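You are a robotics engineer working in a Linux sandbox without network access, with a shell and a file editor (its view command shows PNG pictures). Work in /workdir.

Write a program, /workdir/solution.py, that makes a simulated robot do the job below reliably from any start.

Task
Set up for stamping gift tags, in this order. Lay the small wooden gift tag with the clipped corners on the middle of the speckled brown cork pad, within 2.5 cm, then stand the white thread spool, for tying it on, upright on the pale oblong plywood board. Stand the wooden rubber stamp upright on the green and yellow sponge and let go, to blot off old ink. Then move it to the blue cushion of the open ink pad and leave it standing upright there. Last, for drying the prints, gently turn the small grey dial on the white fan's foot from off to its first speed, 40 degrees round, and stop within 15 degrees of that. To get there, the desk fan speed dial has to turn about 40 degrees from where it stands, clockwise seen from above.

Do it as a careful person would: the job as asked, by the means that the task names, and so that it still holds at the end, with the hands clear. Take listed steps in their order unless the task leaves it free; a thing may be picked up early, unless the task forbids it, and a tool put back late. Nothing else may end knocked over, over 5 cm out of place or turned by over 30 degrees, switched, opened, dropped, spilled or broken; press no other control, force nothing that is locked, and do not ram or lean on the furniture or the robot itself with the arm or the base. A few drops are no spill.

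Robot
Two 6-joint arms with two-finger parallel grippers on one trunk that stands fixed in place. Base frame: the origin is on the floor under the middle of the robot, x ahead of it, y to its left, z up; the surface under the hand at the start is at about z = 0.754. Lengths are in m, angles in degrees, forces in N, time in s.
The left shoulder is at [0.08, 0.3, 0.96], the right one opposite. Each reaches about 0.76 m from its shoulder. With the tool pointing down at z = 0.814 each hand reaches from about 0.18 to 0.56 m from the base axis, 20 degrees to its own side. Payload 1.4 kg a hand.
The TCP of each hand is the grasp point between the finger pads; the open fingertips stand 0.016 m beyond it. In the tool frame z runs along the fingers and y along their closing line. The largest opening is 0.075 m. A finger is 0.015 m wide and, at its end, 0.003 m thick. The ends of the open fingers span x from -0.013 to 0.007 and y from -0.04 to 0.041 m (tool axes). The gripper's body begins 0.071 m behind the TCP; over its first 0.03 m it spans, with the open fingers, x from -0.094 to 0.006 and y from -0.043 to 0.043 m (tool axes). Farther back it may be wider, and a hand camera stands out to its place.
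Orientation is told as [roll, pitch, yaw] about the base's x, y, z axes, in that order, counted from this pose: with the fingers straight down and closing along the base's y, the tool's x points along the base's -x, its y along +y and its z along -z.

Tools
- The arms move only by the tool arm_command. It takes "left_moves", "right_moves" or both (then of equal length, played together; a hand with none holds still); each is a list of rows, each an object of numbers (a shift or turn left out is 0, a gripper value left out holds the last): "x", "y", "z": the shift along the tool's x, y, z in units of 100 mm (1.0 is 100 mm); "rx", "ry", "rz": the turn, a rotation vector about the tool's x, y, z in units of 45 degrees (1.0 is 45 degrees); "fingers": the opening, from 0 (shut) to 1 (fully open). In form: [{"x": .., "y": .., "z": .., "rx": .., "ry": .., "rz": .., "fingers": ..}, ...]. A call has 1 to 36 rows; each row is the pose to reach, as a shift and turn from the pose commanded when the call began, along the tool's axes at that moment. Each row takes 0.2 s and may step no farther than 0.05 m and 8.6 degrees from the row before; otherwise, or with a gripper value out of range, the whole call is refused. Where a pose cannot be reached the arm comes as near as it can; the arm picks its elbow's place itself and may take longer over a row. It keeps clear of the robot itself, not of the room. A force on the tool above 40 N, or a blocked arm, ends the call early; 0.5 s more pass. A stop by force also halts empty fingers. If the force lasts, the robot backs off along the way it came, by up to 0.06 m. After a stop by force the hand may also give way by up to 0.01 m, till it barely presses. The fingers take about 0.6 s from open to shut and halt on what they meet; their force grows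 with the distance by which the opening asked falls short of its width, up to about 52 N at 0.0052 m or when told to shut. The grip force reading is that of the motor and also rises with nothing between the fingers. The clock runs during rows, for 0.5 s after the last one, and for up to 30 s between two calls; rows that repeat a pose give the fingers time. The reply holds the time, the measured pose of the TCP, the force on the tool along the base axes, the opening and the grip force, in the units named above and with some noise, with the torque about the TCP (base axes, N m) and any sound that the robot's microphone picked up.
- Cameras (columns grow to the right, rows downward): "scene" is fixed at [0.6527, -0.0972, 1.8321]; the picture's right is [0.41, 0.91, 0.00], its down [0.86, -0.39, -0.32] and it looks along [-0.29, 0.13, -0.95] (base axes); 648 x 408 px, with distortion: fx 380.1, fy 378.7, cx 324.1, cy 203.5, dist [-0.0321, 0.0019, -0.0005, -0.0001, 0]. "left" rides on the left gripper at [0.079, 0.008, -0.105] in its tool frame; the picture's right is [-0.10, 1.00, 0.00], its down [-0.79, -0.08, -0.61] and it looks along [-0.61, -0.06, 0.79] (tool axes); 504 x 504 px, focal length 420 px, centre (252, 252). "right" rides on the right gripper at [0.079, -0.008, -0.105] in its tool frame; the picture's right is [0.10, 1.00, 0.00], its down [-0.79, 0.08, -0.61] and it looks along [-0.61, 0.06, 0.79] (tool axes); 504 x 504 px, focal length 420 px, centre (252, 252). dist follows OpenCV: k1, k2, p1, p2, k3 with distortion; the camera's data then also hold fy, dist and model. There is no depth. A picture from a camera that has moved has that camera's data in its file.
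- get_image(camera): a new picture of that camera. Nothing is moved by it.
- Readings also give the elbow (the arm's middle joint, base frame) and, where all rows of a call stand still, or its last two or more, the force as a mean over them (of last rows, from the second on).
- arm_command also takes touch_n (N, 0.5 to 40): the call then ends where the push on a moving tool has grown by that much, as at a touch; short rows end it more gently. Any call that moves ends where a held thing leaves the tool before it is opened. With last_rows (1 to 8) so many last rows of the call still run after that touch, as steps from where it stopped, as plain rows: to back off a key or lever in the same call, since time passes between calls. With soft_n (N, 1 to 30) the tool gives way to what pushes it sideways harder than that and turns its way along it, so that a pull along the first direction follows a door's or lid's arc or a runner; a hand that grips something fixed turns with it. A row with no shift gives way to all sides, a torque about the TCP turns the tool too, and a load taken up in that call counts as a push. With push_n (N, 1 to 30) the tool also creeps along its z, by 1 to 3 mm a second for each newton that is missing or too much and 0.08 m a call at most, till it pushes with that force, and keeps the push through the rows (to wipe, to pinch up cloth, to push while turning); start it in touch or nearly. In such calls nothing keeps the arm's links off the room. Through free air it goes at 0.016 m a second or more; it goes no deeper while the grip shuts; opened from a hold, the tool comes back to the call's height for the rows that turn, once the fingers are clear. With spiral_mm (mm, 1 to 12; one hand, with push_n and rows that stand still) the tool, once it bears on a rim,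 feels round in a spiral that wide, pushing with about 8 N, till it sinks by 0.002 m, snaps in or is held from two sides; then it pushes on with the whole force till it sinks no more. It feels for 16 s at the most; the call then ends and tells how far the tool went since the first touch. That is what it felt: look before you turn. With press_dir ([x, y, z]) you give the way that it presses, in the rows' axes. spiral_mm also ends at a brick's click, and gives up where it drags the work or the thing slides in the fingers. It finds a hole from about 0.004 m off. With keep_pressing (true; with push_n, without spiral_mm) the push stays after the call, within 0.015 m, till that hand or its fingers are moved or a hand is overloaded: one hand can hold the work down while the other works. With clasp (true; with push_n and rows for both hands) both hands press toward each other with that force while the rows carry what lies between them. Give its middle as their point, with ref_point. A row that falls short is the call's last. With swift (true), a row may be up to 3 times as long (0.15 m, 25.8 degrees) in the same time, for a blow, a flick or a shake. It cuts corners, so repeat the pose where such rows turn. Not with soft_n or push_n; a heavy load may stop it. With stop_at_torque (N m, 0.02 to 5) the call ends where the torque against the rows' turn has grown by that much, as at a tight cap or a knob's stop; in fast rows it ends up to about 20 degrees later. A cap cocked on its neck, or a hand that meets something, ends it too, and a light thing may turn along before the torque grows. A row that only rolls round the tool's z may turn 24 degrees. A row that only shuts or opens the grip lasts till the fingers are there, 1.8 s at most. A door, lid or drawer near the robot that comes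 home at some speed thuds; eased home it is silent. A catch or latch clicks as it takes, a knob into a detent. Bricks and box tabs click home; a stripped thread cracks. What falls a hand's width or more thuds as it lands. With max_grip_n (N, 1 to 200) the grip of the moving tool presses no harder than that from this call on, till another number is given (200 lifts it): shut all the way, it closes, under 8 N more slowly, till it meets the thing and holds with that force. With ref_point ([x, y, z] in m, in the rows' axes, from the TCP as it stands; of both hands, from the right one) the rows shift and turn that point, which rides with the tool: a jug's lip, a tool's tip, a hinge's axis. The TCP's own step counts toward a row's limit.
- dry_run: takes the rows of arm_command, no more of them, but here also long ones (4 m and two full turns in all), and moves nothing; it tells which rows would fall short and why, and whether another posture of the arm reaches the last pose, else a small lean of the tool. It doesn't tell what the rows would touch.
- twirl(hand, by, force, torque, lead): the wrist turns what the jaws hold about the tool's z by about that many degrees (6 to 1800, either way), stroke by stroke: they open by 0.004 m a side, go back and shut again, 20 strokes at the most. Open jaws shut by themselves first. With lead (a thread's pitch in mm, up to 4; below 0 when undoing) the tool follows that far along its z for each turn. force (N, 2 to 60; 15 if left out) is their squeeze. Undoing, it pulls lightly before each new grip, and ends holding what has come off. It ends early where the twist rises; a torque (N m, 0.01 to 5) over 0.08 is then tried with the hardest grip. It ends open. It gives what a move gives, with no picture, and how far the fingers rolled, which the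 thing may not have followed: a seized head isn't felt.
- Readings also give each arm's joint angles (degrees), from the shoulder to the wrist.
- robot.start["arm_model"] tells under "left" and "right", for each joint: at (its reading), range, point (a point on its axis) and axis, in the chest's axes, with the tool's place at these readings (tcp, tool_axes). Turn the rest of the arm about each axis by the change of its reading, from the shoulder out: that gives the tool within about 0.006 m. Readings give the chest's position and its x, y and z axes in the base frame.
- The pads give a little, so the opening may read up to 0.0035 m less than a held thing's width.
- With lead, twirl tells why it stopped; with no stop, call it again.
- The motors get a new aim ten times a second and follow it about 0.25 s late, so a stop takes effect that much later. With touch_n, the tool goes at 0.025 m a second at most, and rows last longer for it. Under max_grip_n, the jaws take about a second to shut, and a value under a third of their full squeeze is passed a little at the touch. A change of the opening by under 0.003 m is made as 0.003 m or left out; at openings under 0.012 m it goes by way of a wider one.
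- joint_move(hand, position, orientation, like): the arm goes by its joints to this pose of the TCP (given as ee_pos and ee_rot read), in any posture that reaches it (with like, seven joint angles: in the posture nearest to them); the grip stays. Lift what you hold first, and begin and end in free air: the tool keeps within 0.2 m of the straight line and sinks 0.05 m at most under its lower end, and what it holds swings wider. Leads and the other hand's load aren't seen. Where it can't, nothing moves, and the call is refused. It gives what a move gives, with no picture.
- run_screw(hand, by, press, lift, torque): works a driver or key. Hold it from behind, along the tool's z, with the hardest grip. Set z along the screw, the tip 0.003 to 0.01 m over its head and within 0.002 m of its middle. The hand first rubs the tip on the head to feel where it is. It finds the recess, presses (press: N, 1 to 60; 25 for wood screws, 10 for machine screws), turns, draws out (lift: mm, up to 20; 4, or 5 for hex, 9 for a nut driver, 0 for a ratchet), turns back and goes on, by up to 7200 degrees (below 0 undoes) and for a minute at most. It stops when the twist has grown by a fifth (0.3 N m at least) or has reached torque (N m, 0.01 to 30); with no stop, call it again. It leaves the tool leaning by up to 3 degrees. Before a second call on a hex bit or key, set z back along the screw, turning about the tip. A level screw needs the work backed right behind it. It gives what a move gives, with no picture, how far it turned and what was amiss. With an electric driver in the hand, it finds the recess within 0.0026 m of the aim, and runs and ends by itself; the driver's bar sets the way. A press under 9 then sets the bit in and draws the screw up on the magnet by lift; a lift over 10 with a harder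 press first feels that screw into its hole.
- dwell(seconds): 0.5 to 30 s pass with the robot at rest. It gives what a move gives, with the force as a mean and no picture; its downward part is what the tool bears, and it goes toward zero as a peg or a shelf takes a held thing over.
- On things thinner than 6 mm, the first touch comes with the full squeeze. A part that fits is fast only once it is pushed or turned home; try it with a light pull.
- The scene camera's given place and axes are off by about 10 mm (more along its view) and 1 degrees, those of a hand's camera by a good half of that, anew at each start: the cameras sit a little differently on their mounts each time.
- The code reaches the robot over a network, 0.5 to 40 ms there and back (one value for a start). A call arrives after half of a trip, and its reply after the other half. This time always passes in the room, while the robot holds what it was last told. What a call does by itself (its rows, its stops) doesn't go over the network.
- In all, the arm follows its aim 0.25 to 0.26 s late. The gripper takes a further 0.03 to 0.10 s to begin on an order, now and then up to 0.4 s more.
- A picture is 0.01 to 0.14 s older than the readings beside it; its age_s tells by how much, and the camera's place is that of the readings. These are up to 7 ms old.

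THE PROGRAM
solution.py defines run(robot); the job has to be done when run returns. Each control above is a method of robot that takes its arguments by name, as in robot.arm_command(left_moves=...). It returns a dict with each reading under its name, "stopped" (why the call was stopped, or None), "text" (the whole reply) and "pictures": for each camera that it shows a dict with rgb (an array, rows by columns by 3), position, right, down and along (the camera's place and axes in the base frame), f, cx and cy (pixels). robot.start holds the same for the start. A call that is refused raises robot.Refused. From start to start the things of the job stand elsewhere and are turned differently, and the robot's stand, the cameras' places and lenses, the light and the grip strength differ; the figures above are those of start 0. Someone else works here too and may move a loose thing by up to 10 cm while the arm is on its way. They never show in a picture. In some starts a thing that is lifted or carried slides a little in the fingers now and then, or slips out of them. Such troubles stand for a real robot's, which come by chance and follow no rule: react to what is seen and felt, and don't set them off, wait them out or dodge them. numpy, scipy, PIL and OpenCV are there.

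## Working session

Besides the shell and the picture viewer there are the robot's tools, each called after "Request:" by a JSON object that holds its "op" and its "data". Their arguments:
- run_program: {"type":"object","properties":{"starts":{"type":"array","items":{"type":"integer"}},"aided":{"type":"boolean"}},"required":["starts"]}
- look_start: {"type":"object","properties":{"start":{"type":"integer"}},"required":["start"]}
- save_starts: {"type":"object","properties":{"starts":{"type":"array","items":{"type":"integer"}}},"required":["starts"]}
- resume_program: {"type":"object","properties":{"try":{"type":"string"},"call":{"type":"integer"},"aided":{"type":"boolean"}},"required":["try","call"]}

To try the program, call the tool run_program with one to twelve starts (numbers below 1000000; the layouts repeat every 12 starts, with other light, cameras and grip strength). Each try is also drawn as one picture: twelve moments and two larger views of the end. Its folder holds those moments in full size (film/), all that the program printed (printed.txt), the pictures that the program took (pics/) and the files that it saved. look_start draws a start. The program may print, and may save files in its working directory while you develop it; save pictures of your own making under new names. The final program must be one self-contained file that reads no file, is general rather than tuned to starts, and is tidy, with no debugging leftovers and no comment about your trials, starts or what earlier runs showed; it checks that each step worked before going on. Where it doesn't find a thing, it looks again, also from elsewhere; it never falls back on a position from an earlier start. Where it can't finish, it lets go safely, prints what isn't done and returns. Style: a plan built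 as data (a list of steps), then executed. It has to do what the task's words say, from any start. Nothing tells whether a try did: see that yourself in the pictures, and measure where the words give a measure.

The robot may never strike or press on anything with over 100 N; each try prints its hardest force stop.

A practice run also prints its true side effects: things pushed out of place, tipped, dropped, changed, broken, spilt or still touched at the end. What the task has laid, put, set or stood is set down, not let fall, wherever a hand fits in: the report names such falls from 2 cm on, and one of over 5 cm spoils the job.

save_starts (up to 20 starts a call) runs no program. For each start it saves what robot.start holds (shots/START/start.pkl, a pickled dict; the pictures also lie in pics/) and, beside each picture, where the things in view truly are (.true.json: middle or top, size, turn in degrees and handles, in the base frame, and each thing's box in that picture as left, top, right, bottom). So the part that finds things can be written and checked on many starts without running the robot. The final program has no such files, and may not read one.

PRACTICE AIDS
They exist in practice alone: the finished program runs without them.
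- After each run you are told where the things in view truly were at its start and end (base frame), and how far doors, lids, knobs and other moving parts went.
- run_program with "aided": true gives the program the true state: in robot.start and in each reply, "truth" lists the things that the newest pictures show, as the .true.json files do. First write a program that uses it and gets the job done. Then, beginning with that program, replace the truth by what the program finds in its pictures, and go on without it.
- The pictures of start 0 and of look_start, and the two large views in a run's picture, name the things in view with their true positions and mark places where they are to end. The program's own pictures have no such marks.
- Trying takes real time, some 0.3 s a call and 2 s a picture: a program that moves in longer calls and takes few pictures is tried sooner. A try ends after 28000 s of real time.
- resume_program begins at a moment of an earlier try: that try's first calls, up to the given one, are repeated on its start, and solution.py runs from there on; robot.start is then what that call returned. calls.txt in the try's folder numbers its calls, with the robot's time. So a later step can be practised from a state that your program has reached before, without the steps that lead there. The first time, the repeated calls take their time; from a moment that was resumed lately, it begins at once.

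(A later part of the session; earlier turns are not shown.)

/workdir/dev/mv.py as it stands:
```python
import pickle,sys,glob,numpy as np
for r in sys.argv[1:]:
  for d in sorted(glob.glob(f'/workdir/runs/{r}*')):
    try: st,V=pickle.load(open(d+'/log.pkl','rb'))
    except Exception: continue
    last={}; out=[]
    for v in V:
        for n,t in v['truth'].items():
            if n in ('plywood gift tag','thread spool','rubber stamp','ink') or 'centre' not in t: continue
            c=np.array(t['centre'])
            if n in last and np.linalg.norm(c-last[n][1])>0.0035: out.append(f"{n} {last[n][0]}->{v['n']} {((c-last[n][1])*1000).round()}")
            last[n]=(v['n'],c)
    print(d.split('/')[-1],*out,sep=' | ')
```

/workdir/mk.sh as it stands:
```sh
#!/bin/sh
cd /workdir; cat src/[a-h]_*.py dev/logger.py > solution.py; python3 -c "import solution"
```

```bash
cd /workdir && cat src/g_*.py src/h_*.py
```

```text
# ---------------------------------------------------------------- looking

WORKPLACE = np.array([0.45, 0.05]), 0.48                    # middle and radius
NEAR, MIDWAY, FAR = (0.25, 0), (0.33, 15), (0.36, 38)       # reach and tilt of a hand that looks from above
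SURVEY = [("right", 35, NEAR), ("right", 48, MIDWAY), ("right", 38, FAR), ("right", 8, FAR),
          ("left", -15, NEAR), ("left", -52, MIDWAY), ("left", -12, MIDWAY), ("left", -5, FAR)]
SEARCH = [("left", -35, FAR), ("left", -55, NEAR), ("left", 22, NEAR), ("left", 22, MIDWAY), ("left", 25, FAR),
          ("right", 60, NEAR), ("right", 5, NEAR), ("right", 10, MIDWAY), *SURVEY]


class Eyes:
    """Takes the pictures, and puts the cameras where they can see."""

    def __init__(self, robot, world, space, arms):
        self.robot, self.world, self.space, self.arms = robot, world, space, arms

    def use(self, arm):
        """Makes room for one arm, or with None for the scene camera."""
        for other in self.arms.values():
            if other is not arm and not other.held:
                other.park()

    def snap(self, camera, wanted=()):
        """Takes a picture and seeks the wanted things in it; others that show serve as landmarks."""
        world, arm = self.world, self.arms.get(camera)
        lens = self.robot.get_image(camera=camera)["pictures"][camera]
        divide = np.median(world.divides[camera])
        if arm is None:
            view = View(camera, lens, divide=divide)
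        else:
            view = View(camera, lens, arm.posture, lens_pose(lens) @ inv(world.mounts[camera]), arm.gap, divide)
            world.admit(view, [apply(inv(arm.grip), part) for part in arm.held.parts] if arm.held else ())
        for thing in THINGS:
            world.confirm(view, thing, 0.2 if thing in wanted else 0.85)
        for thing in wanted:
            if thing in world.known - view.seen:
                gone = world.vacant(view, thing)
                around = world.place(thing), thing.size[0] / 2 + (0.12 if gone else 0.02)
                around = WORKPLACE if not arm and thing in SUPPORTS else around
                slacks = (0, 15 * DEG) if arm and thing in CARRIED else (0,)
                if not any(world.seek(view, thing, *around, slack) for slack in slacks) and gone:
                    world.forget(thing)
            elif thing is DIAL and DIAL not in world.known and FOOT in view.seen:
                world.seek(view, DIAL, world.place(FOOT), FOOT.size[0] / 2)
            elif thing is not DIAL and thing not in world.known:
                world.seek(view, thing, *WORKPLACE)
        if arm and SPOOL in view.seen:
            world.tell_ends(view)
        world.learn_tones(view)
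        self.space.note(view)
        log("snap", view, wanted)
        view.shed()
        return view

    def overview(self):
        self.use(None)
        held = {arm.held for arm in self.arms.values()}
        return self.snap("scene", [thing for thing in LOOSE if thing not in held])

    def look_down(self, hand, azimuth, stance, wanted):
        arm, (reach, tilt) = self.arms[hand], stance
        self.use(arm)
        arm.travel(frame([*arm.chain.base[:2], TABLE + 0.19]) @ turn("z", azimuth) @ aim([reach, 0, 0], 0, tilt), 0.015)
        self.snap(hand, wanted)

    def survey(self):
        """Looks the table over from above and with both hands, which also tells how true each arm reads."""
        self.overview()
        for hand, azimuth, stance in SURVEY:
            self.look_down(hand, azimuth, stance, [thing for thing in (*LOOSE, FOOT) if thing not in self.world.known])

    def find(self, thing):
        """Unless it is known where a thing is, seeks it from above, and then with the hands all over the table."""
        if thing not in self.world.known and thing in LOOSE:
            self.overview()
        for hand, azimuth, stance in SEARCH:
            if thing not in self.world.known:
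                self.look_down(hand, azimuth, stance, [thing])
        if thing not in self.world.known:
            self.world.bars[thing] = max(self.world.bars[thing] - 0.15, 0.9)
            raise Setback(f"the {thing.name} is nowhere to be seen")

    def viewpoint(self, arm, thing, like, avoid):
        """A tool pose that has a thing in plain view, turned much like `like` and unlike those in `avoid`."""
        spot, ray = self.world.place(thing), apply(self.world.mounts[arm.hand], np.outer([0, 1], [0, -0.24, 0.97]))
        radial = heading(spot - arm.chain.base)
        turns = np.array([aim([0, 0, 0], radial + azimuth, tilt)
                          for azimuth in range(-100, 101, 10) for tilt in range(-10, 51, 10)])
        ranges = max(0.19, thing.size[0] + 0.1) + np.array([0, 0.03, 0.07, 0.12, 0.18])
        poses = np.array([frame(spot) @ turns @ frame(-ray[0] - far * (ray[1] - ray[0])) for far in ranges])
        lenses = apply(poses, ray[0])
        sight = np.array([spot + share * (lenses - spot) for share in np.arange(0.25, 1, 0.08)])
        blocked = np.minimum(self.space.from_solids(sight, [thing]), self.space.from_clutter(sight)) < 0.012
        costs = arm.effort(poses, hover=0, margin=0.04) + 2 * ranges[:, None] + 0.1 * blocked.sum(axis=0)
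        if thing is SPOOL and lies(self.world.pose(SPOOL)):
            end_on = np.abs((lenses - spot) @ self.world.pose(SPOOL)[:3, 2]) / ranges[:, None]
            costs += 4 * np.maximum(0, 0.6 - end_on)
        if like is not None:
            costs += 0.004 * angle_between(poses, like)
        for pose in avoid:
            costs += 0.03 * np.maximum(0, 25 - angle_between(poses, pose))
        if not np.isfinite(costs.min()):
            self.world.forget(thing)
            raise Setback(f"the {arm.hand} hand can't get a look at the {thing.name}")
        return poses[np.unravel_index(costs.argmin(), costs.shape)]

    def inspect(self, arm, thing, like=None, looks=1, enough=lambda: False):
        """Measures a thing, and what it rests on, from close by with the hand that is to work on it."""
        tried = []
        for _ in range(looks + 3):
            if thing is not DIAL:
                self.find(thing)
            if thing not in self.world.known:
                break
            self.use(arm)
            expected = self.world.place(thing)
            pose = self.viewpoint(arm, thing, like, tried)
            arm.travel(pose, 0.004)
            wanted = [FOOT, DIAL] if thing in (FOOT, DIAL) else [self.world.support(thing, expected), thing]
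            seen = thing in self.snap(arm.hand, [each for each in wanted if each]).seen
            if seen and norm(self.world.place(thing) - expected) > 0.035:
                continue
            tried.append(pose)
            looks -= seen
            if not looks or seen and enough():
                return
        self.world.forget(thing)
        raise Setback(f"the {thing.name} doesn't show from close by")

    def glance(self, arm, thing, hover):
        """With a load in the hand, gets a look past it at a thing that lies under the pose `hover`."""
        view = self.snap(arm.hand)
        steps, shares = np.arange(-0.16, 0.17, 0.02), np.linspace(-0.5, 0.5, 5)
        poses = np.array([frame([x, y, z]) @ hover for x in steps for y in steps for z in (0, 0.03)])
        top = np.array([(x, y, 1) for x in shares for y in shares]) * thing.size
        shown = view.shown(apply(inv(poses @ self.world.mounts[arm.hand]) @ self.world.pose(thing), top))
        costs = (arm.effort(poses, hover=0) + self.space.risk(poses, arm.balls) - 4 * np.minimum(shown, 0.65)
                 + 3 * norm((poses - hover)[:, :3, 3] * [1, 1, 3], axis=1)
                 + 1.5 * norm((poses - arm.pose)[:, :3, 3], axis=1))
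        log("glance", shown.max(), shown[costs.argmin()])
        arm.travel(poses[costs.argmin()], 0.006)
        self.snap(arm.hand, [thing])


# ---------------------------------------------------------------- the job

@dataclass(frozen=True)
class Carry:
    """Set a thing down, upright, on the middle of another."""
    thing: Thing
    onto: Thing
    within: float           # how far off the middle it may end
    overhang: float         # how far its foot may stick out over the edge

    def __str__(self):
        return f"put the {self.thing.name} on the {self.onto.name}"


@dataclass(frozen=True)
class Turn:
    """Turn the dial clockwise."""
    degrees: float
    beyond: float           # how far past that mark to aim, so that the speed surely engages
    within: float           # how far from that aim it may be seen to stand

    def __str__(self):
        return f"turn the {DIAL.name} by {self.degrees} degrees"


PLAN = [Carry(TAG, CORK, within=0.019, overhang=0.04),
        Carry(SPOOL, BOARD, within=0.035, overhang=-0.005),
        Carry(STAMP, SPONGE, within=0.022, overhang=0.012),
        Carry(STAMP, INK, within=0.02, overhang=0.0),
        Turn(degrees=40, beyond=4, within=7)]
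DIAL_TILT, DIAL_SWING, DIAL_OPENING = 68, 15, 0.045


def grips(thing, lying):
    """Tool poses, in a thing's frame, at which the fingers can take it."""
    if thing is TAG:
        poses = np.array([aim([0, 0, 0], azimuth, tilt) for azimuth in (0, 180) for tilt in range(-20, 31, 10)])
        tips = apply(poses, np.array([[-.008, 0, .016], [.004, 0, .016]]))
        poses[:, :3, 3] = -np.c_[tips[..., :2].mean(axis=1), tips[..., 2].min(axis=1)]
        return poses
    return np.array([aim(thing.hold[0] * UP, azimuth, tilt) for azimuth in range(0, 360, 10)
                     for tilt in range(-120, 121, 5)]) @ frame([0.004, 0, -0.007 * lying])


def overhang(thing, onto, poses):
    """How far the thing's foot sticks out over a support's edge, at poses in the support's frame."""
    corners = apply(poses, slab(*thing.size[:2], 0))
    return (np.abs(corners[..., :2]) - np.array(onto.size[:2]) / 2).max(axis=(-1, -2))


class Job:
    """Carries out the steps of a plan."""

    def __init__(self, robot):
        self.troubles = Setback, robot.Refused, ValueError, cv2.error     # the last two: a fit that has gone astray
        self.world = World(robot.start)
        self.space = Space(self.world)
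        self.arms = {hand: Arm(robot, self.world, self.space, hand) for hand in HANDS}
        self.eyes = Eyes(robot, self.world, self.space, self.arms)
        self.dial_off = None

    def nearest(self, thing):
        return min(self.arms.values(), key=lambda arm: norm(self.world.place(thing) - arm.chain.base))

    # ---- carrying

    def holds(self, step):
        """Whether, by what was last seen, the thing stands where the step wants it."""
        if not {step.thing, step.onto} <= self.world.known:
            return False
        pose = inv(self.world.pose(step.onto)) @ self.world.pose(step.thing)
        log("holds", str(step), pose[:3, 3], pose[2, 2], overhang(step.thing, step.onto, pose))
        return (norm(pose[:2, 3]) < step.within and overhang(step.thing, step.onto, pose) < step.overhang
                and abs(pose[2, 3] - step.onto.size[2]) < 0.006 and pose[2, 2] > np.cos(10 * DEG))

    def goals(self, step):
        """Poses in which the step may leave its thing, and a cost for those that sit askew."""
        support = self.world.pose(step.onto)
        turns = np.array([turn("z", yaw) for yaw in range(0, 360, 10)])
        out = overhang(step.thing, step.onto, turns)
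        top = frame(support[:3, 3] + step.onto.size[2] * UP) @ turn("z", heading(support[:, 0]))
        fit = out < step.overhang - 0.007
        return top @ turns[fit], 20 * (out[fit] - out.min()) * bool(step.thing.stances[0].period)

    def rests(self, thing, near):
        """Poses on clear spots of the table at which a thing can be put by, and their costs."""
        spots = np.array([[x, y, self.world.table]
                          for x in np.arange(0.25, 0.56, 0.02) for y in np.arange(-0.3, 0.41, 0.02)])
        probes = spots[:, None] + lathe((0, 0.012), (0.03, 0.012), (thing.size[0] / 2 + 0.02, 0.012))[::4]
        room = np.minimum(self.space.from_solids(probes, [thing]), self.space.from_clutter(probes) / 2).min(axis=1)
        costs, poses = norm(spots - near, axis=1) + 200 * np.maximum(0, 0.01 - room), []
        for _ in range(5):
            spot, cost = spots[costs.argmin()], costs.min()
            poses += [(frame(spot) @ turn("z", yaw) @ frame(stance.height * UP) @ turn("x", stance.lean), cost)
                      for stance in thing.stances[:2] for yaw in range(0, 360, 20)]
            costs[norm(spots - spot, axis=1) < 0.09] = np.inf
        return np.array([pose for pose, _ in poses]), np.array([cost for _, cost in poses])

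    def ways(self, thing, starts, goals, costs):
        """For each pose in `starts`, the best way to take the thing to one of the goals: (cost, arm, grip, goal)."""
        best = [(np.inf, None, None, None)] * len(starts)
        holds = grips(thing, lying=lies(starts).any())
        for arm in self.arms.values():
            here = arm.effort(starts[:, None] @ holds, [thing])
            usable = np.isfinite(here).any(axis=0)
            if usable.any():
                there = arm.effort(goals[:, None] @ holds[usable], [thing]) + costs[:, None]
                totals = here[:, usable] + there.min(axis=0)
                for index, choice in enumerate(totals.argmin(axis=1)):
                    if totals[index, choice] < best[index][0]:
                        goal = goals[there[:, choice].argmin()]
                        best[index] = totals[index, choice], arm, holds[usable][choice], goal
        return best

    def choose(self, step):
        """The arm, grip and goal for a step, and whether that goal is just a halt to take the thing anew."""
        thing, start = step.thing, self.world.pose(step.thing)[None]
        goals, costs = self.goals(step)
        for later in PLAN[PLAN.index(step) + 1:]:
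            if isinstance(later, Carry) and later.thing is thing and later.onto in self.world.known:
                costs = costs + np.minimum([way[0] for way in self.ways(thing, goals, *self.goals(later))], 10)
        direct = self.ways(thing, start, goals, costs)[0]
        log("choose", direct)
        if direct[0] < 4:
            return *direct[1:], False
        rests, rest_costs = self.rests(thing, start[0, :3, 3])
        onward = [way[0] for way in self.ways(thing, rests, goals, costs)]
        halted = self.ways(thing, start, rests, rest_costs + onward)[0]
        log("halted", halted)
        if not np.isfinite(min(direct[0], halted[0])):
            self.eyes.inspect(self.nearest(thing), thing)
            raise Setback(f"no hand can take the {thing.name} to the {step.onto.name}")
        return (*halted[1:], True) if halted[0] + 2 < direct[0] else (*direct[1:], False)

    def close_in(self, arm, thing, work):
        """Hovers over the pose `work()` till a last look leaves it where it is, and gives that pose."""
        for _ in range(4):
            pose = work()
            arm.travel(raised(pose, HOVER), 0.003)
            self.eyes.snap(arm.hand, [thing])
            if thing not in self.world.known and arm.held:
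                self.eyes.snap("scene", [thing])
            if thing not in self.world.known:
                break
            if norm((work() - pose)[:3, 3]) < 0.012 and angle_between(work(), pose) < 12:
                return work()
        raise Setback(f"the {thing.name} has been moved")

    def take(self, arm, thing, grip):
        """Picks a thing up with a grip, and checks that it is between the fingers."""
        first = self.world.pose(thing) @ grip

        def work():
            spins = np.array([turn("z", spin) for spin in range(0, 360, 180 if thing is TAG else 2)])
            poses = self.world.pose(thing) @ spins @ grip
            pose = poses[angle_between(poses, first).argmin()]
            if not np.isfinite(arm.effort(pose, [thing], spare=0)):
                raise Setback(f"the {thing.name} now calls for another grip")
            return pose

        pose = self.close_in(arm, thing, work)
        if thing is not TAG:
            arm.settle(pose, 0.002)
        elif self.world.pose(TAG)[2, 2] < np.cos(4 * DEG):
            arm.settle(raised(pose, -0.003), 0.002)
        else:
            if self.world.support(TAG, pose[:3, 3]):
                arm.fingers(TAG.hold[1] + 0.008)
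            arm.touch_down(pose)
        log("take", arm, pose)
        if arm.miss(pose) < 0.008:
            arm.fingers(0, thing.hold[2])
        log("shut", arm, pose)
        if not arm.fits(thing):
            arm.shunned.append(pose)
            raise Setback(f"the fingers didn't close on the {thing.name}")
        grip = inv(self.world.pose(thing)) @ arm.pose
        arm.held, arm.grip = thing, grip @ frame([0, apply(inv(grip), thing.hold[0] * UP)[1], 0])
        self.world.known.remove(thing)
        arm.line(raised(arm.pose, HOVER), 0.012)

    def put(self, arm, goal):
        """Sets the held thing down at a pose, lets go and rises."""
        thing = arm.held
        arm.touch_down(goal @ arm.grip)
        log("put", arm, goal @ arm.grip)
        self.world.expect(thing, goal)
        arm.held = None
        arm.fingers(OPENING)
        arm.line(raised(arm.pose, HOVER + 0.01), 0.012)

    def best_goal(self, arm, goals, costs):
        """The goal that is easiest to reach with the held thing."""
        costs = costs + arm.effort(goals @ arm.grip, spare=0)
        if not np.isfinite(costs.min()):
            raise Setback(f"the {arm.held.name} can't be set down as it is held")
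        return goals[costs.argmin()]

    def carry(self, step):
        """Brings a thing to its place; says whether it is then seen to stand there."""
        thing, onto, world = step.thing, step.onto, self.world
        self.eyes.find(onto)
        self.eyes.find(thing)
        arm, grip, goal, halt = self.choose(step)
        if not halt and world.support(thing, world.place(thing)) is not onto:
            self.eyes.inspect(arm, onto, goal @ grip)
        self.eyes.inspect(arm, thing, world.pose(thing) @ grip)
        if self.holds(step):
            return True
        self.eyes.find(onto)
        arm, grip, goal, halt = self.choose(step)
        self.eyes.use(arm)
        self.take(arm, thing, grip)
        if halt:
            arm.travel(raised(goal @ arm.grip, HOVER), 0.003)
        else:
            def work():
                goals, costs = self.goals(step)
                return self.best_goal(arm, goals, costs + 0.01 * angle_between(goals, goal)) @ arm.grip

            self.eyes.glance(arm, onto, raised(work(), HOVER))
            if onto not in world.known:
                self.eyes.snap("scene", [onto])
            if onto not in world.known:
                raise Setback(f"the {onto.name} has been moved")
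            goal = self.close_in(arm, onto, work) @ inv(arm.grip)
        self.put(arm, goal)
        self.eyes.inspect(arm, thing, arm.pose)
        return self.holds(step)

    # ---- turning the dial

    def dial_grip(self, swing, back=0.0):
        """Tool pose that takes the dial from the front: flat enough to pass under the cage, yet clear of the table."""
        dial = self.world.pose(DIAL)[:3, 3]
        azimuth = heading(self.world.place(FOOT) - dial) + swing
        return aim(dial + DIAL.hold[0] * UP, azimuth, DIAL_TILT) @ frame([0.001, 0, -0.013 - back])

    def dial_setting(self):
        """The dial's angle on the fan, clockwise."""
        return heading(self.world.place(FOOT) - self.world.place(DIAL)) - heading(self.world.pose(DIAL)[:, 0])

    def dial_lack(self, step):
        """Degrees that the dial has yet to turn."""
        return wrapped(step.degrees + step.beyond - (self.dial_setting() - self.dial_off), 180)

    def stroke(self, arm, degrees):
        """Takes the dial, swings the hand clockwise round it, lets go and backs off. Gives how far it swung."""
        world, (_, width, force) = self.world, DIAL.hold
        for back, rise in ((0.045, 0.012), (0.06, 0.02)):
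            arm.glide(raised(self.dial_grip(degrees / 2, back), rise), 0.002)
            if DIAL in self.eyes.snap(arm.hand, [DIAL]).seen:
                break
        else:
            raise Setback(f"the {DIAL.name} doesn't show between the fingers")
        pose = self.dial_grip(degrees / 2)
        arm.glide(self.dial_grip(degrees / 2, 0.012), 0.002)
        arm.glide(pose, 0.0015)
        log("at dial", arm, pose)
        if arm.miss(pose) > 0.005:
            raise Setback(f"the hand was held up short of the {DIAL.name}")
        arm.fingers(width - 0.006, force)
        log("shut", arm, pose)
        if abs(arm.gap - width) > 0.004:
            raise Setback(f"the fingers didn't close on the {DIAL.name}")
        centre, start = frame(world.pose(DIAL)[:3, 3]), arm.pose
        arm.glide(centre @ turn("z", -degrees) @ inv(centre) @ start, 0.003)
        log("swing", arm, centre @ turn("z", -degrees) @ inv(centre) @ start)
        swung = wrapped(heading(start[:, 2]) - heading(arm.pose[:, 2]))
        world.belief.mean[world.belief.slots[DIAL][3]] -= swung * DEG
        world.belief.loosen(DIAL, [0.003, 0.003, 0, 2.5 * DEG, 0, 0, 0])
        world.belief.loosen(FOOT, [0.003, 0.003, 0, 0, 0, 0, 0])
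        arm.fingers(DIAL_OPENING)
        arm.line(arm.pose @ frame([0, 0, -0.03]), 0.01)
        return swung

    def turn_dial(self, step):
        """Reads the dial from above and turns it by what is missing; says whether it already stood right."""
        world = self.world
        self.eyes.find(FOOT)
        arm = self.nearest(FOOT)
        if DIAL not in world.known:
            self.eyes.inspect(arm, FOOT)
        if DIAL not in world.known:
            arm.shunned.append(arm.pose)
            raise Setback(f"the {DIAL.name} doesn't show")
        along_bar = self.dial_grip(-wrapped(self.dial_setting(), 180))
        if self.dial_off is None:
            self.eyes.inspect(arm, DIAL, along_bar, looks=2)
            self.dial_off = self.dial_setting()
        else:
            self.eyes.inspect(arm, DIAL, along_bar, looks=3, enough=lambda: abs(self.dial_lack(step)) < step.within)
        missing = self.dial_lack(step)
        log("dial", missing, self.dial_setting())
        if abs(missing) < step.within:
            return True
        arm.fingers(DIAL_OPENING)
        front = self.dial_grip(DIAL_SWING / 2, 0.1)
        arm.travel(front, 0.003)
        try:
            for left in range(int(np.ceil(abs(missing) / DIAL_SWING)), 0, -1):
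                missing -= self.stroke(arm, np.clip(missing / left, -DIAL_SWING - 2, DIAL_SWING + 2))
        finally:
            arm.fingers(DIAL_OPENING)
            arm.line(arm.pose @ frame([0, 0, -0.03]), 0.01)
            arm.line(front)
            arm.fingers(OPENING)
        return False

    # ---- running the plan

    def let_go(self):
        """Leaves both hands empty and open, clear of what they were at."""
        for arm in self.arms.values():
            if arm.held:
                goal = self.best_goal(arm, *self.rests(arm.held, arm.pose[:3, 3]))
                arm.travel(raised(goal @ arm.grip, HOVER), 0.003)
                self.put(arm, goal)
            elif arm.gap < OPENING - 0.003:
                arm.fingers(OPENING)
                arm.line(raised(arm.pose, HOVER))

    def attempt(self, action, tries=3):
        """Runs an action till it gets through without a setback and doesn't answer False; says whether it did."""
        for _ in range(tries):
            try:
                if action() is not False:
                    return True
            except self.troubles as trouble:
                print(f"Setback: {trouble}.")
        return False

    def work_at(self, step):
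        """One go at a step; says whether it is then seen to be done."""
        self.let_go()
        return bool(self.carry(step) if isinstance(step, Carry) else self.turn_dial(step))

    def execute(self, plan):
        """Takes the steps in their order; gives those that aren't done."""
        for index, step in enumerate(plan):
            if not self.attempt(lambda: self.work_at(step), tries=10):
                return plan[index:]
            print(f"Done: {step}.")
        return []

    def lapsed(self, plan):
        """The steps whose result is to last, but doesn't show from above with the hands clear."""
        seen = self.eyes.overview().seen
        lasting = {step.thing: step for step in plan if isinstance(step, Carry)}
        return [step for step in lasting.values() if step.thing not in seen or not self.holds(step)]


def run(robot):
    job = Job(robot)
    log("job", job)
    job.attempt(job.eyes.survey)
    undone = job.execute(PLAN)
    if not undone:
        job.attempt(lambda: undone.extend(job.execute(job.lapsed(PLAN))))
    job.attempt(job.let_go)
    job.attempt(lambda: job.eyes.use(None))
    for step in undone:
        print(f"Not done: {step}.")
```

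```bash
cd /workdir && sh mk.sh && cat dev/logger.py | head -80 && ls runs | tail -20 && df -h /workdir
```

```text
# ---- development logging
import pickle, time, traceback
np.set_printoptions(precision=4, suppress=True, linewidth=200)
_S = {"views": [], "n": 0}
_NAMES = {TAG:'plywood gift tag',CORK:'cork pad',BOARD:'plywood base board',SPOOL:'thread spool',SPONGE:'sponge',INK:'ink',STAMP:'rubber stamp',FOOT:'desk fan',DIAL:'desk fan speed dial'}
def _pose(p):
    z=p[:3,2]; tilt=np.degrees(np.arccos(np.clip(-z[2],-1,1))); az=heading(p[:3,1])-90
    tilt*=np.sign(z[0]*np.cos(az*DEG)+z[1]*np.sin(az*DEG)+1e-9)
    return f"({p[0,3]:.3f},{p[1,3]:.3f},{p[2,3]:.3f} az{wrapped(az):.0f} t{tilt:.0f})"
def log(kind, *a):
    if kind == "job": _S["job"] = a[0]; return
    job = _S["job"]; w = job.world; head = f"[{_S['robot'].n} {time.process_time():.0f}s]"
    if kind == "snap":
        v, wanted = a; T = {t['name']: t for t in _S['robot'].truth or []}; out = ''
        for th in THINGS:
            if th in v.seen:
                p = w.pose(th); t = T.get(_NAMES[th]); c = apply(p, np.array([0,0,th.size[2]/2]))
                out += f" {th.name.split()[-1]}{'*' if th in wanted else ''}{'(lean%.0f/%s)' % (np.degrees(np.arccos(min(1,p[2,2]))), t and t.get('tilt')) if p[2,2]<.997 or (t and t.get('tilt',0)>4) else ''}"
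                if t:
                    e = (c - t.get('centre', t.get('top'))) * 1000; out += f":{e[0]:.0f},{e[1]:.0f}"
                    if th is DIAL: out += f" a{-w.belief[th][3]/DEG:.0f}/{t['now']} true{t['centre']} fan{T.get('desk fan',{}).get('centre')}"
            elif th in wanted: out += f" MISSED-{th.name.split()[-1]}{'' if th in w.known else '-gone'}"
        arm = job.arms.get(v.camera)
        if arm and arm.held and _NAMES[arm.held] in T:
            t = T[_NAMES[arm.held]]; p = arm.pose @ inv(arm.grip); e = (np.array(t['centre']) - apply(p, np.array([0,0,arm.held.size[2]/2]))) * 1000
            out += f" HELD true-pred {e.round(0)} tilt {t.get('tilt')} yaw {wrapped(t.get('yaw',0)-heading(p[:,0]),180):.0f}"
        print(head, v.camera, _pose(job.arms[v.camera].pose) if v.camera != 'scene' else '', out)
        im = v.lens['rgb'][..., ::-1].copy()
        for th in w.known:
            pl = w.placed(v, th)
            if pl[2, 3] > 0.05 and v.shown(apply(pl, th.points)) > 0:
                for q in outline(v, th, pl)[1]: cv2.circle(im, tuple(np.int32(np.clip(q + .5, -1e4, 1e4))), 1 if v.camera!='scene' else 0, (255,255,0) if th in v.seen else (255,0,255), -1)
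        cv2.drawContours(im, cv2.findContours(v.hidden, cv2.RETR_LIST, cv2.CHAIN_APPROX_NONE)[0], -1, (0,255,0))
        cv2.putText(im, str(_S['robot'].n), (5, 25), 0, .8, (255,255,255), 2)
        cv2.imwrite(f"ov_{_S['robot'].n:03d}.jpg", im)
        arm = job.arms.get(v.camera)
        _S["views"].append(dict(n=_S['robot'].n, camera=v.camera, lens={k: x for k, x in v.lens.items() if k != 'rgb'}, posture=v.posture, reading=v.reading, gap=v.gap,
            wanted=[t.name for t in wanted], seen=[t.name for t in v.seen], truth=T, before=_S.get('before'), held=arm and arm.held and (arm.held.name, arm.grip)))
    elif kind in ("choose", "halted"):
        c, arm, grip, goal = a[0]
        print(head, kind, round(c, 2), *((arm.hand, 'put', _pose(goal @ grip)) if arm else ()))
    elif a and isinstance(a[0], Arm):
        arm, p = a
        print(head, kind, _pose(p), 'err', np.round((arm.pose - p)[:3, 3] * 1000, 1), f"{angle_between(arm.pose, p):.1f}deg f", arm.force, 'gap', arm.gap)
    else: print(head, kind, *a)
class _Robot:
    def __init__(s, r): s.r, s.start, s.Refused, s.n, s.truth = r, r.start, r.Refused, 0, None
    def __getattr__(s, name):
        def call(**k):
            reply = getattr(s.r, name)(**k); s.n += 1
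            if name == 'get_image':
                s.truth = reply.get('truth'); w = _S['job'].world
                _S['before'] = (w.belief.mean.copy(), w.belief.cov.astype(np.float64), [t.name for t in w.known])
                cv2.imwrite(f"raw_{s.n:03d}.png", reply['pictures'][k['camera']]['rgb'][..., ::-1])
            if reply.get('stopped'): print(f"[{s.n}] STOPPED", reply['stopped'])
            return reply
        return call
_run = run
def run(robot):
    _S["robot"] = _Robot(robot)
    try: _run(_S["robot"])
    finally:
        st = {k: v for k, v in robot.start.items() if k != 'pictures'}
        st['pictures'] = robot.start['pictures']
        pickle.dump((st, _S["views"]), open("log.pkl", "wb"))
        import sys; sys.stdout.flush(); sys.stdout = sys.__stdout__
_run2 = run
def run(robot):
    import sys
    with open("trace.txt", "w") as f:
        sys.stdout = f
        try: _run2(robot)
        except Exception: traceback.print_exc(file=f); raise
        finally: sys.stdout = sys.__stdout__
    print(*[l for l in open("trace.txt") if not l.startswith(('[', ' '))], sep='')
030_start41
031_start41
031_start50
032_start41
032_start50
033_start41
033_start50
034_start100
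034_start101
034_start102
034_start103
034_start104
034_start105
034_start106
034_start107
034_start108
034_start109
034_start110
034_start111
035_start107
Filesystem      Size  Used Avail Use% Mounted on
/dev/vda        252G  4.4G   77G   6% /
```

Request:
{"op": "run_program", "data": {"starts": [113,115,118,119,121,122], "aided": true}}

```text
start 113: the program ran to its end; ended at 338 s after 209 calls; force stops 0; side effects: none; picture: runs/037_start113/film.png
truly, at the start (base frame, m): plywood gift tag middle [0.431, 0.083, 0.762], turned -90.0 degrees; cork pad middle [0.43, 0.283, 0.769], turned -136.0 degrees; thread spool middle [0.337, 0.231, 0.781], turned 71.0 degrees; plywood base board middle [0.578, 0.261, 0.764], turned 112.0 degrees; rubber stamp middle [0.36, -0.231, 0.799], turned -174.0 degrees; sponge middle [0.296, 0.009, 0.776]; ink top [0.552, 0.057, 0.774], turned -2.0 degrees; desk fan speed dial middle [0.665, -0.23, 0.807], turned to 0.0 degrees (shut 0.0, open 120.0); ice-cream stick middle [0.519, 0.405, 0.806], turned -65.0 degrees; rough wood block middle [0.512, 0.428, 0.782], turned -77.0 degrees; hot glue gun middle [0.515, -0.104, 0.81], turned 142.0 degrees; glue gun trigger middle [0.521, -0.108, 0.799], slid to -0.0 (shut 0.0, open 0.012); ink pad middle [0.553, 0.093, 0.768], turned -2.0 degrees; desk fan vanes middle [0.693, -0.23, 1.025], turned to 0.0 degrees (shut 0.0, open 180.0); desk fan middle [0.735, -0.23, 0.959], turned -90.0 degrees; marker pen middle [0.745, 0.24, 0.769], turned -104.0 degrees
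truly, at the end (base frame, m): plywood gift tag middle [0.431, 0.283, 0.78], turned -116.0 degrees; cork pad middle [0.43, 0.283, 0.769], turned -136.0 degrees; thread spool middle [0.579, 0.262, 0.79], turned -155.0 degrees; plywood base board middle [0.578, 0.261, 0.764], turned 112.0 degrees; rubber stamp middle [0.55, 0.056, 0.813], turned 178.0 degrees; sponge middle [0.296, 0.009, 0.776]; ink top [0.552, 0.057, 0.774], turned -2.0 degrees; desk fan speed dial middle [0.665, -0.23, 0.807], turned to 42.2 degrees (shut 0.0, open 120.0); rough wood block middle [0.512, 0.428, 0.782], turned -77.0 degrees; ice-cream stick middle [0.519, 0.405, 0.806], turned -65.0 degrees; chequered paper vanes middle [0.53, 0.815, 0.769], its own corners [[0.421, 0.866, 0.765], [0.479, 0.706, 0.764], [0.536, 0.812, 0.765], [0.581, 0.924, 0.764]], 79% lying open; chequered pinwheel hub middle [0.53, 0.815, 0.763], turned to 0.0 degrees (shut 0.0, open 360.0)
truly, parts that move: desk fan speed dial turns from 0 (shut) to 120 (open) degrees: 0 at the start, 0 to 42.2 on the way, 42.2 at the end; glue gun trigger slides from 0 (shut) to 12 (open) mm: -0 at the start, -0 to -0 on the way, -0 at the end; desk fan vanes turns from 0 (shut) to 180 (open) degrees: 0 at the start, 0 to 34537.6 on the way, 34537.6 at the end; chequered pinwheel hub turns from 0 (shut) to 360 (open) degrees: 0 at the start, 0 to 0 on the way, 0 at the end; glue gun switch slides from 0 (shut) to 8 (open) mm: 0 at the start, 0 to 0 on the way, 0 at the end
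Done: put the gift tag on the cork pad.
Done: put the thread spool on the plywood board.
Done: put the rubber stamp on the sponge.
Done: put the rubber stamp on the ink cushion.
Done: turn the speed dial by 40 degrees.

start 115: the program ran to its end; ended at 319 s after 197 calls; force stops 0; side effects: none; picture: runs/037_start115/film.png
truly, at the start (base frame, m): plywood gift tag middle [0.408, 0.111, 0.762], turned -90.0 degrees; cork pad middle [0.495, 0.305, 0.769], turned -97.0 degrees; thread spool middle [0.375, 0.249, 0.781], turned 153.0 degrees; plywood base board middle [0.64, 0.301, 0.764], turned 2.0 degrees; rubber stamp middle [0.362, -0.235, 0.799], turned -49.0 degrees; sponge middle [0.29, -0.021, 0.776]; ink top [0.522, 0.108, 0.774], turned -1.0 degrees; desk fan speed dial middle [0.665, -0.18, 0.807], turned to 0.0 degrees (shut 0.0, open 120.0); ice-cream stick middle [0.519, 0.455, 0.806], turned -65.0 degrees; rough wood block middle [0.512, 0.478, 0.782], turned -77.0 degrees; ink pad middle [0.523, 0.144, 0.768], turned -1.0 degrees; hot glue gun middle [0.515, -0.054, 0.81], turned 142.0 degrees; desk fan vanes middle [0.693, -0.18, 1.025], turned to 0.0 degrees (shut 0.0, open 180.0); desk fan middle [0.735, -0.18, 0.959], turned -90.0 degrees; marker pen middle [0.745, 0.29, 0.769], turned -104.0 degrees; pin tin middle [0.775, 0.47, 0.768], turned -90.0 degrees
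truly, at the end (base frame, m): plywood gift tag middle [0.492, 0.304, 0.78], turned -97.0 degrees; cork pad middle [0.494, 0.305, 0.769], turned -97.0 degrees; thread spool middle [0.64, 0.306, 0.79], turned 165.0 degrees; plywood base board middle [0.64, 0.301, 0.764], turned 2.0 degrees; rubber stamp middle [0.52, 0.109, 0.813], turned 179.0 degrees; sponge middle [0.29, -0.021, 0.776]; desk fan speed dial middle [0.664, -0.18, 0.807], turned to 43.4 degrees (shut 0.0, open 120.0); ice-cream stick middle [0.519, 0.455, 0.806], turned -65.0 degrees; rough wood block middle [0.512, 0.478, 0.782], turned -77.0 degrees
truly, parts that move: desk fan speed dial turns from 0 (shut) to 120 (open) degrees: 0 at the start, 0 to 43.4 on the way, 43.4 at the end; desk fan vanes turns from 0 (shut) to 180 (open) degrees: 0 at the start, 0 to 32995.7 on the way, 32995.7 at the end; glue gun trigger slides from 0 (shut) to 12 (open) mm: -0 at the start, -0 to -0 on the way, -0 at the end; glue gun switch slides from 0 (shut) to 8 (open) mm: 0 at the start, 0 to 0 on the way, 0 at the end; chequered pinwheel hub turns from 0 (shut) to 360 (open) degrees: 0 at the start, 0 to 0 on the way, 0 at the end
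Done: put the gift tag on the cork pad.
Done: put the thread spool on the plywood board.
Done: put the rubber stamp on the sponge.
Done: put the rubber stamp on the ink cushion.
Done: turn the speed dial by 40 degrees.

start 118: the program ran to its end; ended at 328 s after 196 calls; force stops 0; side effects: none; picture: runs/037_start118/film.png
truly, at the start (base frame, m): plywood gift tag middle [0.507, 0.093, 0.762], turned -90.0 degrees; cork pad middle [0.478, 0.26, 0.769], turned 125.0 degrees; thread spool middle [0.28, 0.125, 0.781], turned 34.0 degrees; plywood base board middle [0.662, 0.262, 0.764], turned 160.0 degrees; rubber stamp middle [0.338, -0.194, 0.799], turned 85.0 degrees; sponge middle [0.307, -0.036, 0.776]; ink top [0.754, 0.079, 0.778], turned 71.0 degrees; desk fan speed dial middle [0.715, -0.23, 0.807], turned to 0.0 degrees (shut 0.0, open 120.0); ice-cream stick middle [0.569, 0.405, 0.806], turned -65.0 degrees; rough wood block middle [0.562, 0.428, 0.782], turned -77.0 degrees; hot glue gun middle [0.563, -0.089, 0.81], turned 162.0 degrees; desk fan vanes middle [0.743, -0.23, 1.025], turned to 0.0 degrees (shut 0.0, open 180.0); desk fan middle [0.785, -0.23, 0.959], turned -90.0 degrees; ink pad middle [0.72, 0.09, 0.772], turned 71.0 degrees; marker pen middle [0.795, 0.24, 0.769], turned -104.0 degrees
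truly, at the end (base frame, m): plywood gift tag middle [0.48, 0.263, 0.78], turned -54.0 degrees; cork pad middle [0.482, 0.263, 0.769], turned 125.0 degrees; thread spool middle [0.662, 0.257, 0.79], turned -178.0 degrees; plywood base board middle [0.662, 0.262, 0.764], turned 159.0 degrees; rubber stamp middle [0.754, 0.076, 0.817], turned -110.0 degrees; sponge middle [0.307, -0.036, 0.776]; ink top [0.757, 0.078, 0.778], turned 68.0 degrees; desk fan speed dial middle [0.715, -0.23, 0.807], turned to 42.6 degrees (shut 0.0, open 120.0); rough wood block middle [0.562, 0.428, 0.782], turned -77.0 degrees; ice-cream stick middle [0.569, 0.405, 0.806], turned -65.0 degrees; chequered paper vanes middle [0.58, 0.815, 0.769], its own corners [[0.471, 0.866, 0.765], [0.529, 0.706, 0.764], [0.586, 0.812, 0.765], [0.631, 0.924, 0.764]], 79% lying open
truly, parts that move: desk fan speed dial turns from 0 (shut) to 120 (open) degrees: 0 at the start, 0 to 42.6 on the way, 42.6 at the end; desk fan vanes turns from 0 (shut) to 180 (open) degrees: 0 at the start, 0 to 34386 on the way, 34386 at the end; glue gun switch slides from 0 (shut) to 8 (open) mm: 0 at the start, 0 to 0 on the way, 0 at the end; glue gun trigger slides from 0 (shut) to 12 (open) mm: -0 at the start, -0 to -0 on the way, -0 at the end
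Done: put the gift tag on the cork pad.
Done: put the thread spool on the plywood board.
Done: put the rubber stamp on the sponge.
Done: put the rubber stamp on the ink cushion.
Done: turn the speed dial by 40 degrees.

start 119: the program ran to its end; ended at 332 s after 200 calls; force stops 0; side effects: none; picture: runs/037_start119/film.png
truly, at the start (base frame, m): plywood gift tag middle [0.409, 0.138, 0.762], turned -90.0 degrees; cork pad middle [0.432, 0.291, 0.769], turned -173.0 degrees; thread spool middle [0.335, 0.27, 0.781], turned -138.0 degrees; plywood base board middle [0.564, 0.273, 0.764], turned 92.0 degrees; rubber stamp middle [0.349, -0.172, 0.799], turned 108.0 degrees; sponge middle [0.309, -0.043, 0.776]; ink top [0.576, 0.105, 0.774], turned 92.0 degrees; desk fan speed dial middle [0.665, -0.18, 0.807], turned to 0.0 degrees (shut 0.0, open 120.0); ice-cream stick middle [0.519, 0.455, 0.806], turned -65.0 degrees; rough wood block middle [0.512, 0.478, 0.782], turned -77.0 degrees; ink pad middle [0.54, 0.104, 0.768], turned 92.0 degrees; hot glue gun middle [0.515, -0.054, 0.81], turned 142.0 degrees; desk fan vanes middle [0.693, -0.18, 1.025], turned to 0.0 degrees (shut 0.0, open 180.0); desk fan middle [0.735, -0.18, 0.959], turned -90.0 degrees; marker pen middle [0.745, 0.29, 0.769], turned -104.0 degrees; art brush middle [0.68, -0.56, 0.865], turned -80.0 degrees
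truly, at the end (base frame, m): plywood gift tag middle [0.439, 0.298, 0.78], turned -172.0 degrees; cork pad middle [0.431, 0.296, 0.769], turned -172.0 degrees; thread spool middle [0.565, 0.273, 0.79], turned 114.0 degrees; plywood base board middle [0.564, 0.273, 0.764], turned 92.0 degrees; rubber stamp middle [0.577, 0.105, 0.813], turned 92.0 degrees; sponge middle [0.309, -0.043, 0.776]; ink top [0.576, 0.106, 0.774], turned 92.0 degrees; desk fan speed dial middle [0.665, -0.18, 0.807], turned to 42.9 degrees (shut 0.0, open 120.0); ice-cream stick middle [0.519, 0.455, 0.806], turned -65.0 degrees; rough wood block middle [0.512, 0.478, 0.782], turned -77.0 degrees; art brush middle [0.68, -0.56, 0.865], turned -80.0 degrees; chequered paper vanes middle [0.53, 0.865, 0.769], its own corners [[0.421, 0.916, 0.765], [0.479, 0.756, 0.764], [0.536, 0.862, 0.765], [0.581, 0.974, 0.764]], 79% lying open
truly, parts that move: desk fan speed dial turns from 0 (shut) to 120 (open) degrees: 0 at the start, 0 to 42.9 on the way, 42.9 at the end; desk fan vanes turns from 0 (shut) to 180 (open) degrees: 0 at the start, 0 to 34714.6 on the way, 34714.6 at the end; glue gun switch slides from 0 (shut) to 8 (open) mm: 0 at the start, 0 to 0 on the way, 0 at the end; glue gun trigger slides from 0 (shut) to 12 (open) mm: -0 at the start, -0 to -0 on the way, -0 at the end; chequered pinwheel hub turns from 0 (shut) to 360 (open) degrees: 0 at the start, 0 to 0 on the way, 0 at the end
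Done: put the gift tag on the cork pad.
Done: put the thread spool on the plywood board.
Done: put the rubber stamp on the sponge.
Done: put the rubber stamp on the ink cushion.
Done: turn the speed dial by 40 degrees.

start 121: the program ran to its end; ended at 339 s after 200 calls; force stops 0; side effects: none; picture: runs/037_start121/film.png
truly, at the start (base frame, m): plywood gift tag middle [0.417, 0.131, 0.762], turned -90.0 degrees; cork pad middle [0.436, 0.242, 0.769], turned 4.0 degrees; thread spool middle [0.216, 0.165, 0.781], turned 107.0 degrees; plywood base board middle [0.638, 0.303, 0.764], turned 102.0 degrees; rubber stamp middle [0.4, -0.272, 0.799], turned -131.0 degrees; sponge middle [0.318, -0.083, 0.776]; ink top [0.64, 0.158, 0.774], turned 163.0 degrees; desk fan speed dial middle [0.665, -0.18, 0.807], turned to 0.0 degrees (shut 0.0, open 120.0); ice-cream stick middle [0.519, 0.455, 0.806], turned -65.0 degrees; rough wood block middle [0.512, 0.478, 0.782], turned -77.0 degrees; hot glue gun middle [0.515, -0.054, 0.81], turned 142.0 degrees; ink pad middle [0.63, 0.123, 0.768], turned 163.0 degrees; desk fan vanes middle [0.693, -0.18, 1.025], turned to 0.0 degrees (shut 0.0, open 180.0); desk fan middle [0.735, -0.18, 0.959], turned -90.0 degrees; marker pen middle [0.745, 0.29, 0.769], turned -104.0 degrees; art brush middle [0.68, -0.56, 0.865], turned -80.0 degrees
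truly, at the end (base frame, m): plywood gift tag middle [0.435, 0.241, 0.78], turned 4.0 degrees; cork pad middle [0.436, 0.242, 0.769], turned 4.0 degrees; thread spool middle [0.637, 0.302, 0.79], turned -33.0 degrees; plywood base board middle [0.638, 0.303, 0.764], turned 102.0 degrees; rubber stamp middle [0.638, 0.163, 0.813], turned -16.0 degrees; sponge middle [0.316, -0.081, 0.776]; ink top [0.641, 0.158, 0.774], turned 163.0 degrees; desk fan speed dial middle [0.665, -0.18, 0.807], turned to 42.4 degrees (shut 0.0, open 120.0); rough wood block middle [0.512, 0.478, 0.782], turned -77.0 degrees; ice-cream stick middle [0.519, 0.455, 0.806], turned -65.0 degrees; art brush middle [0.68, -0.56, 0.865], turned -80.0 degrees
truly, parts that move: desk fan speed dial turns from 0 (shut) to 120 (open) degrees: 0 at the start, 0 to 42.4 on the way, 42.4 at the end; desk fan vanes turns from 0 (shut) to 180 (open) degrees: 0 at the start, 0 to 33425.4 on the way, 33425.4 at the end; glue gun trigger slides from 0 (shut) to 12 (open) mm: -0 at the start, -0 to -0 on the way, -0 at the end; glue gun switch slides from 0 (shut) to 8 (open) mm: 0 at the start, 0 to 0 on the way, 0 at the end
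Done: put the gift tag on the cork pad.
Done: put the thread spool on the plywood board.
Done: put the rubber stamp on the sponge.
Done: put the rubber stamp on the ink cushion.
Done: turn the speed dial by 40 degrees.

start 122: the program ran to its end; ended at 333 s after 208 calls; force stops 0; side effects: none; picture: runs/037_start122/film.png
truly, at the start (base frame, m): plywood gift tag middle [0.454, 0.093, 0.762], turned -90.0 degrees; cork pad middle [0.413, 0.2, 0.769], turned 67.0 degrees; thread spool middle [0.264, 0.178, 0.781], turned 34.0 degrees; plywood base board middle [0.584, 0.312, 0.764], turned -16.0 degrees; rubber stamp middle [0.409, -0.193, 0.799], turned 100.0 degrees; sponge middle [0.276, 0.05, 0.776]; ink top [0.625, 0.116, 0.774], turned -3.0 degrees; desk fan speed dial middle [0.665, -0.18, 0.807], turned to 0.0 degrees (shut 0.0, open 120.0); ice-cream stick middle [0.519, 0.455, 0.806], turned -65.0 degrees; rough wood block middle [0.512, 0.478, 0.782], turned -77.0 degrees; hot glue gun middle [0.515, -0.054, 0.81], turned 142.0 degrees; ink pad middle [0.627, 0.152, 0.768], turned -3.0 degrees; desk fan vanes middle [0.693, -0.18, 1.025], turned to 0.0 degrees (shut 0.0, open 180.0); desk fan middle [0.735, -0.18, 0.959], turned -90.0 degrees; marker pen middle [0.745, 0.29, 0.769], turned -104.0 degrees; art brush middle [0.68, -0.56, 0.865], turned -80.0 degrees
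truly, at the end (base frame, m): plywood gift tag middle [0.413, 0.2, 0.78], turned -113.0 degrees; cork pad middle [0.418, 0.198, 0.769], turned 66.0 degrees; thread spool middle [0.584, 0.312, 0.79], turned 29.0 degrees; plywood base board middle [0.584, 0.312, 0.764], turned -16.0 degrees; rubber stamp middle [0.625, 0.117, 0.813], turned 178.0 degrees; sponge middle [0.275, 0.05, 0.776]; ink top [0.626, 0.116, 0.774], turned -3.0 degrees; desk fan speed dial middle [0.665, -0.18, 0.807], turned to 42.7 degrees (shut 0.0, open 120.0); rough wood block middle [0.512, 0.478, 0.782], turned -77.0 degrees; ice-cream stick middle [0.519, 0.455, 0.806], turned -65.0 degrees; art brush middle [0.68, -0.56, 0.865], turned -80.0 degrees
truly, parts that move: desk fan speed dial turns from 0 (shut) to 120 (open) degrees: 0 at the start, 0 to 42.7 on the way, 42.7 at the end; desk fan vanes turns from 0 (shut) to 180 (open) degrees: 0 at the start, 0 to 36155.4 on the way, 36155.4 at the end; glue gun trigger slides from 0 (shut) to 12 (open) mm: -0 at the start, -0 to -0 on the way, -0 at the end; glue gun switch slides from 0 (shut) to 8 (open) mm: 0 at the start, 0 to 0 on the way, 0 at the end
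Done: put the gift tag on the cork pad.
Done: put the thread spool on the plywood board.
Done: put the rubber stamp on the sponge.
Done: put the rubber stamp on the ink cushion.
Done: turn the speed dial by 40 degrees.
```

```bash
cd /workdir && for r in runs/037_*; do echo == $r; grep -h -E "Setback|STOPPED|MISSED" $r/trace.txt | head; python3 dev/mv.py $r 2>&1 | tail -8; done
```

```text
== runs/037_start113
[5 5s] right (0.271,-0.146,0.953 az36 t3)  stamp:17,-0 MISSED-foot-gone
[7 6s] right (0.276,-0.060,0.950 az47 t14)  sponge:11,5 board:9,10 MISSED-foot-gone
[9 6s] right (0.345,-0.074,0.949 az38 t38)  cushion:9,6 pad:11,8 MISSED-foot-gone
[40 10s] left (0.432,0.285,0.830 az-115 t-10)  MISSED-pad HELD true-pred [-4. -4.  1.] tilt 0 yaw -1
[136 30s] left (0.556,0.062,0.869 az-31 t25)  MISSED-cushion HELD true-pred [-8. -2.  0.] tilt 1 yaw -1
[185 34s] right (0.626,-0.237,0.841 az10 t68)  MISSED-dial
== runs/037_start115
[5 5s] right (0.252,-0.163,0.954 az36 t-4)  stamp:-17,1 MISSED-foot-gone
[7 5s] right (0.276,-0.062,0.949 az48 t14)  board:-21,7 pad:-22,6 tag:-19,5 MISSED-foot-gone
[9 6s] right (0.341,-0.074,0.947 az38 t37)  cushion:-21,1 pad:-20,2 tag:-19,2 MISSED-foot-gone
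[41 10s] left (0.477,0.310,0.832 az-97 t-0)  MISSED-pad HELD true-pred [16. -4. -1.] tilt 0 yaw -0
== runs/037_start118
[5 6s] right (0.259,-0.152,0.953 az34 t-1)  stamp:-9,6 MISSED-foot-gone
[7 6s] right (0.283,-0.061,0.953 az49 t15)  sponge:2,4 pad:-3,11 spool:-1,7 MISSED-foot-gone
[9 7s] right (0.344,-0.076,0.948 az38 t37)  cushion:4,7 board:1,6 pad:1,7 tag:2,4 MISSED-foot-gone
[40 11s] left (0.414,0.221,0.832 az-55 t10)  MISSED-pad HELD true-pred [ 4. -1.  1.] tilt 1 yaw -1
[71 16s] left (0.661,0.264,0.836 az30 t51)  MISSED-board HELD true-pred [-0. -8. -3.] tilt 2 yaw 32
[73 16s] left (0.657,0.265,0.830 az30 t50)  MISSED-board HELD true-pred [-0. -8. -4.] tilt 2 yaw 32
[120 28s] left (0.305,-0.036,0.883 az-126 t70)  MISSED-stamp
[127 29s] left (0.592,0.062,0.862 az-27 t70)  MISSED-cushion-gone HELD true-pred [-2. -5. -1.] tilt 2 yaw -2
[130 30s] left (0.753,0.084,0.862 az-27 t70)  MISSED-cushion HELD true-pred [-2. -5. -3.] tilt 2 yaw -2
== runs/037_start119
[5 5s] right (0.265,-0.156,0.952 az34 t-0)  MISSED-foot-gone
[7 6s] right (0.274,-0.063,0.949 az49 t13)  board:-1,1 pad:0,3 MISSED-foot-gone
[9 6s] right (0.342,-0.075,0.948 az39 t37)  cushion:-5,-2 board:-3,-2 MISSED-foot-gone
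[29 10s] left (0.394,0.134,0.812 az90 t-10)  MISSED-tag
[43 11s] left (0.422,0.294,0.829 az8 t-10)  MISSED-pad HELD true-pred [18. -1. -2.] tilt 1 yaw 0
[136 30s] left (0.561,0.106,0.868 az-48 t25)  MISSED-cushion HELD true-pred [12.  4.  2.] tilt 1 yaw -0
== runs/037_start121
[5 4s] right (0.260,-0.165,0.952 az34 t-3)  sponge:-1,0 MISSED-foot-gone
[7 4s] right (0.268,-0.069,0.951 az49 t12)  board:-21,-4 tag:-21,-1 MISSED-foot-gone
[9 5s] right (0.343,-0.074,0.945 az39 t37)  cushion:-22,-2 board:-23,-4 pad:-21,-2 tag:-21,-2 MISSED-foot-gone
[44 9s] left (0.439,0.157,0.864 az3 t1)  MISSED-pad HELD true-pred [-6.  2. -2.] tilt 3 yaw 1
[48 9s] left (0.437,0.238,0.831 az3 t-1)  MISSED-pad HELD true-pred [-6.  3. -1.] tilt 2 yaw 1
[136 36s] left (0.641,0.142,0.863 az-39 t40)  MISSED-cushion HELD true-pred [-5. 21. -1.] tilt 2 yaw 3
== runs/037_start122
[5 5s] right (0.264,-0.154,0.953 az35 t-0)  MISSED-foot-gone
[7 5s] right (0.273,-0.065,0.951 az46 t13)  sponge:-7,1 board:-4,4 tag:-5,3 spool:-6,4 MISSED-foot-gone
[9 6s] right (0.344,-0.077,0.948 az38 t37)  cushion:-7,-5 board:-4,-2 pad:-5,0 tag:-6,-2 MISSED-foot-gone
[101 24s] right (0.266,0.050,0.888 az-15 t20)  MISSED-sponge HELD true-pred [ 4.  2. -4.] tilt 1 yaw 0
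[144 30s] left (0.621,0.116,0.863 az-23 t35)  MISSED-cushion HELD true-pred [1. 2. 3.] tilt 2 yaw 1
```

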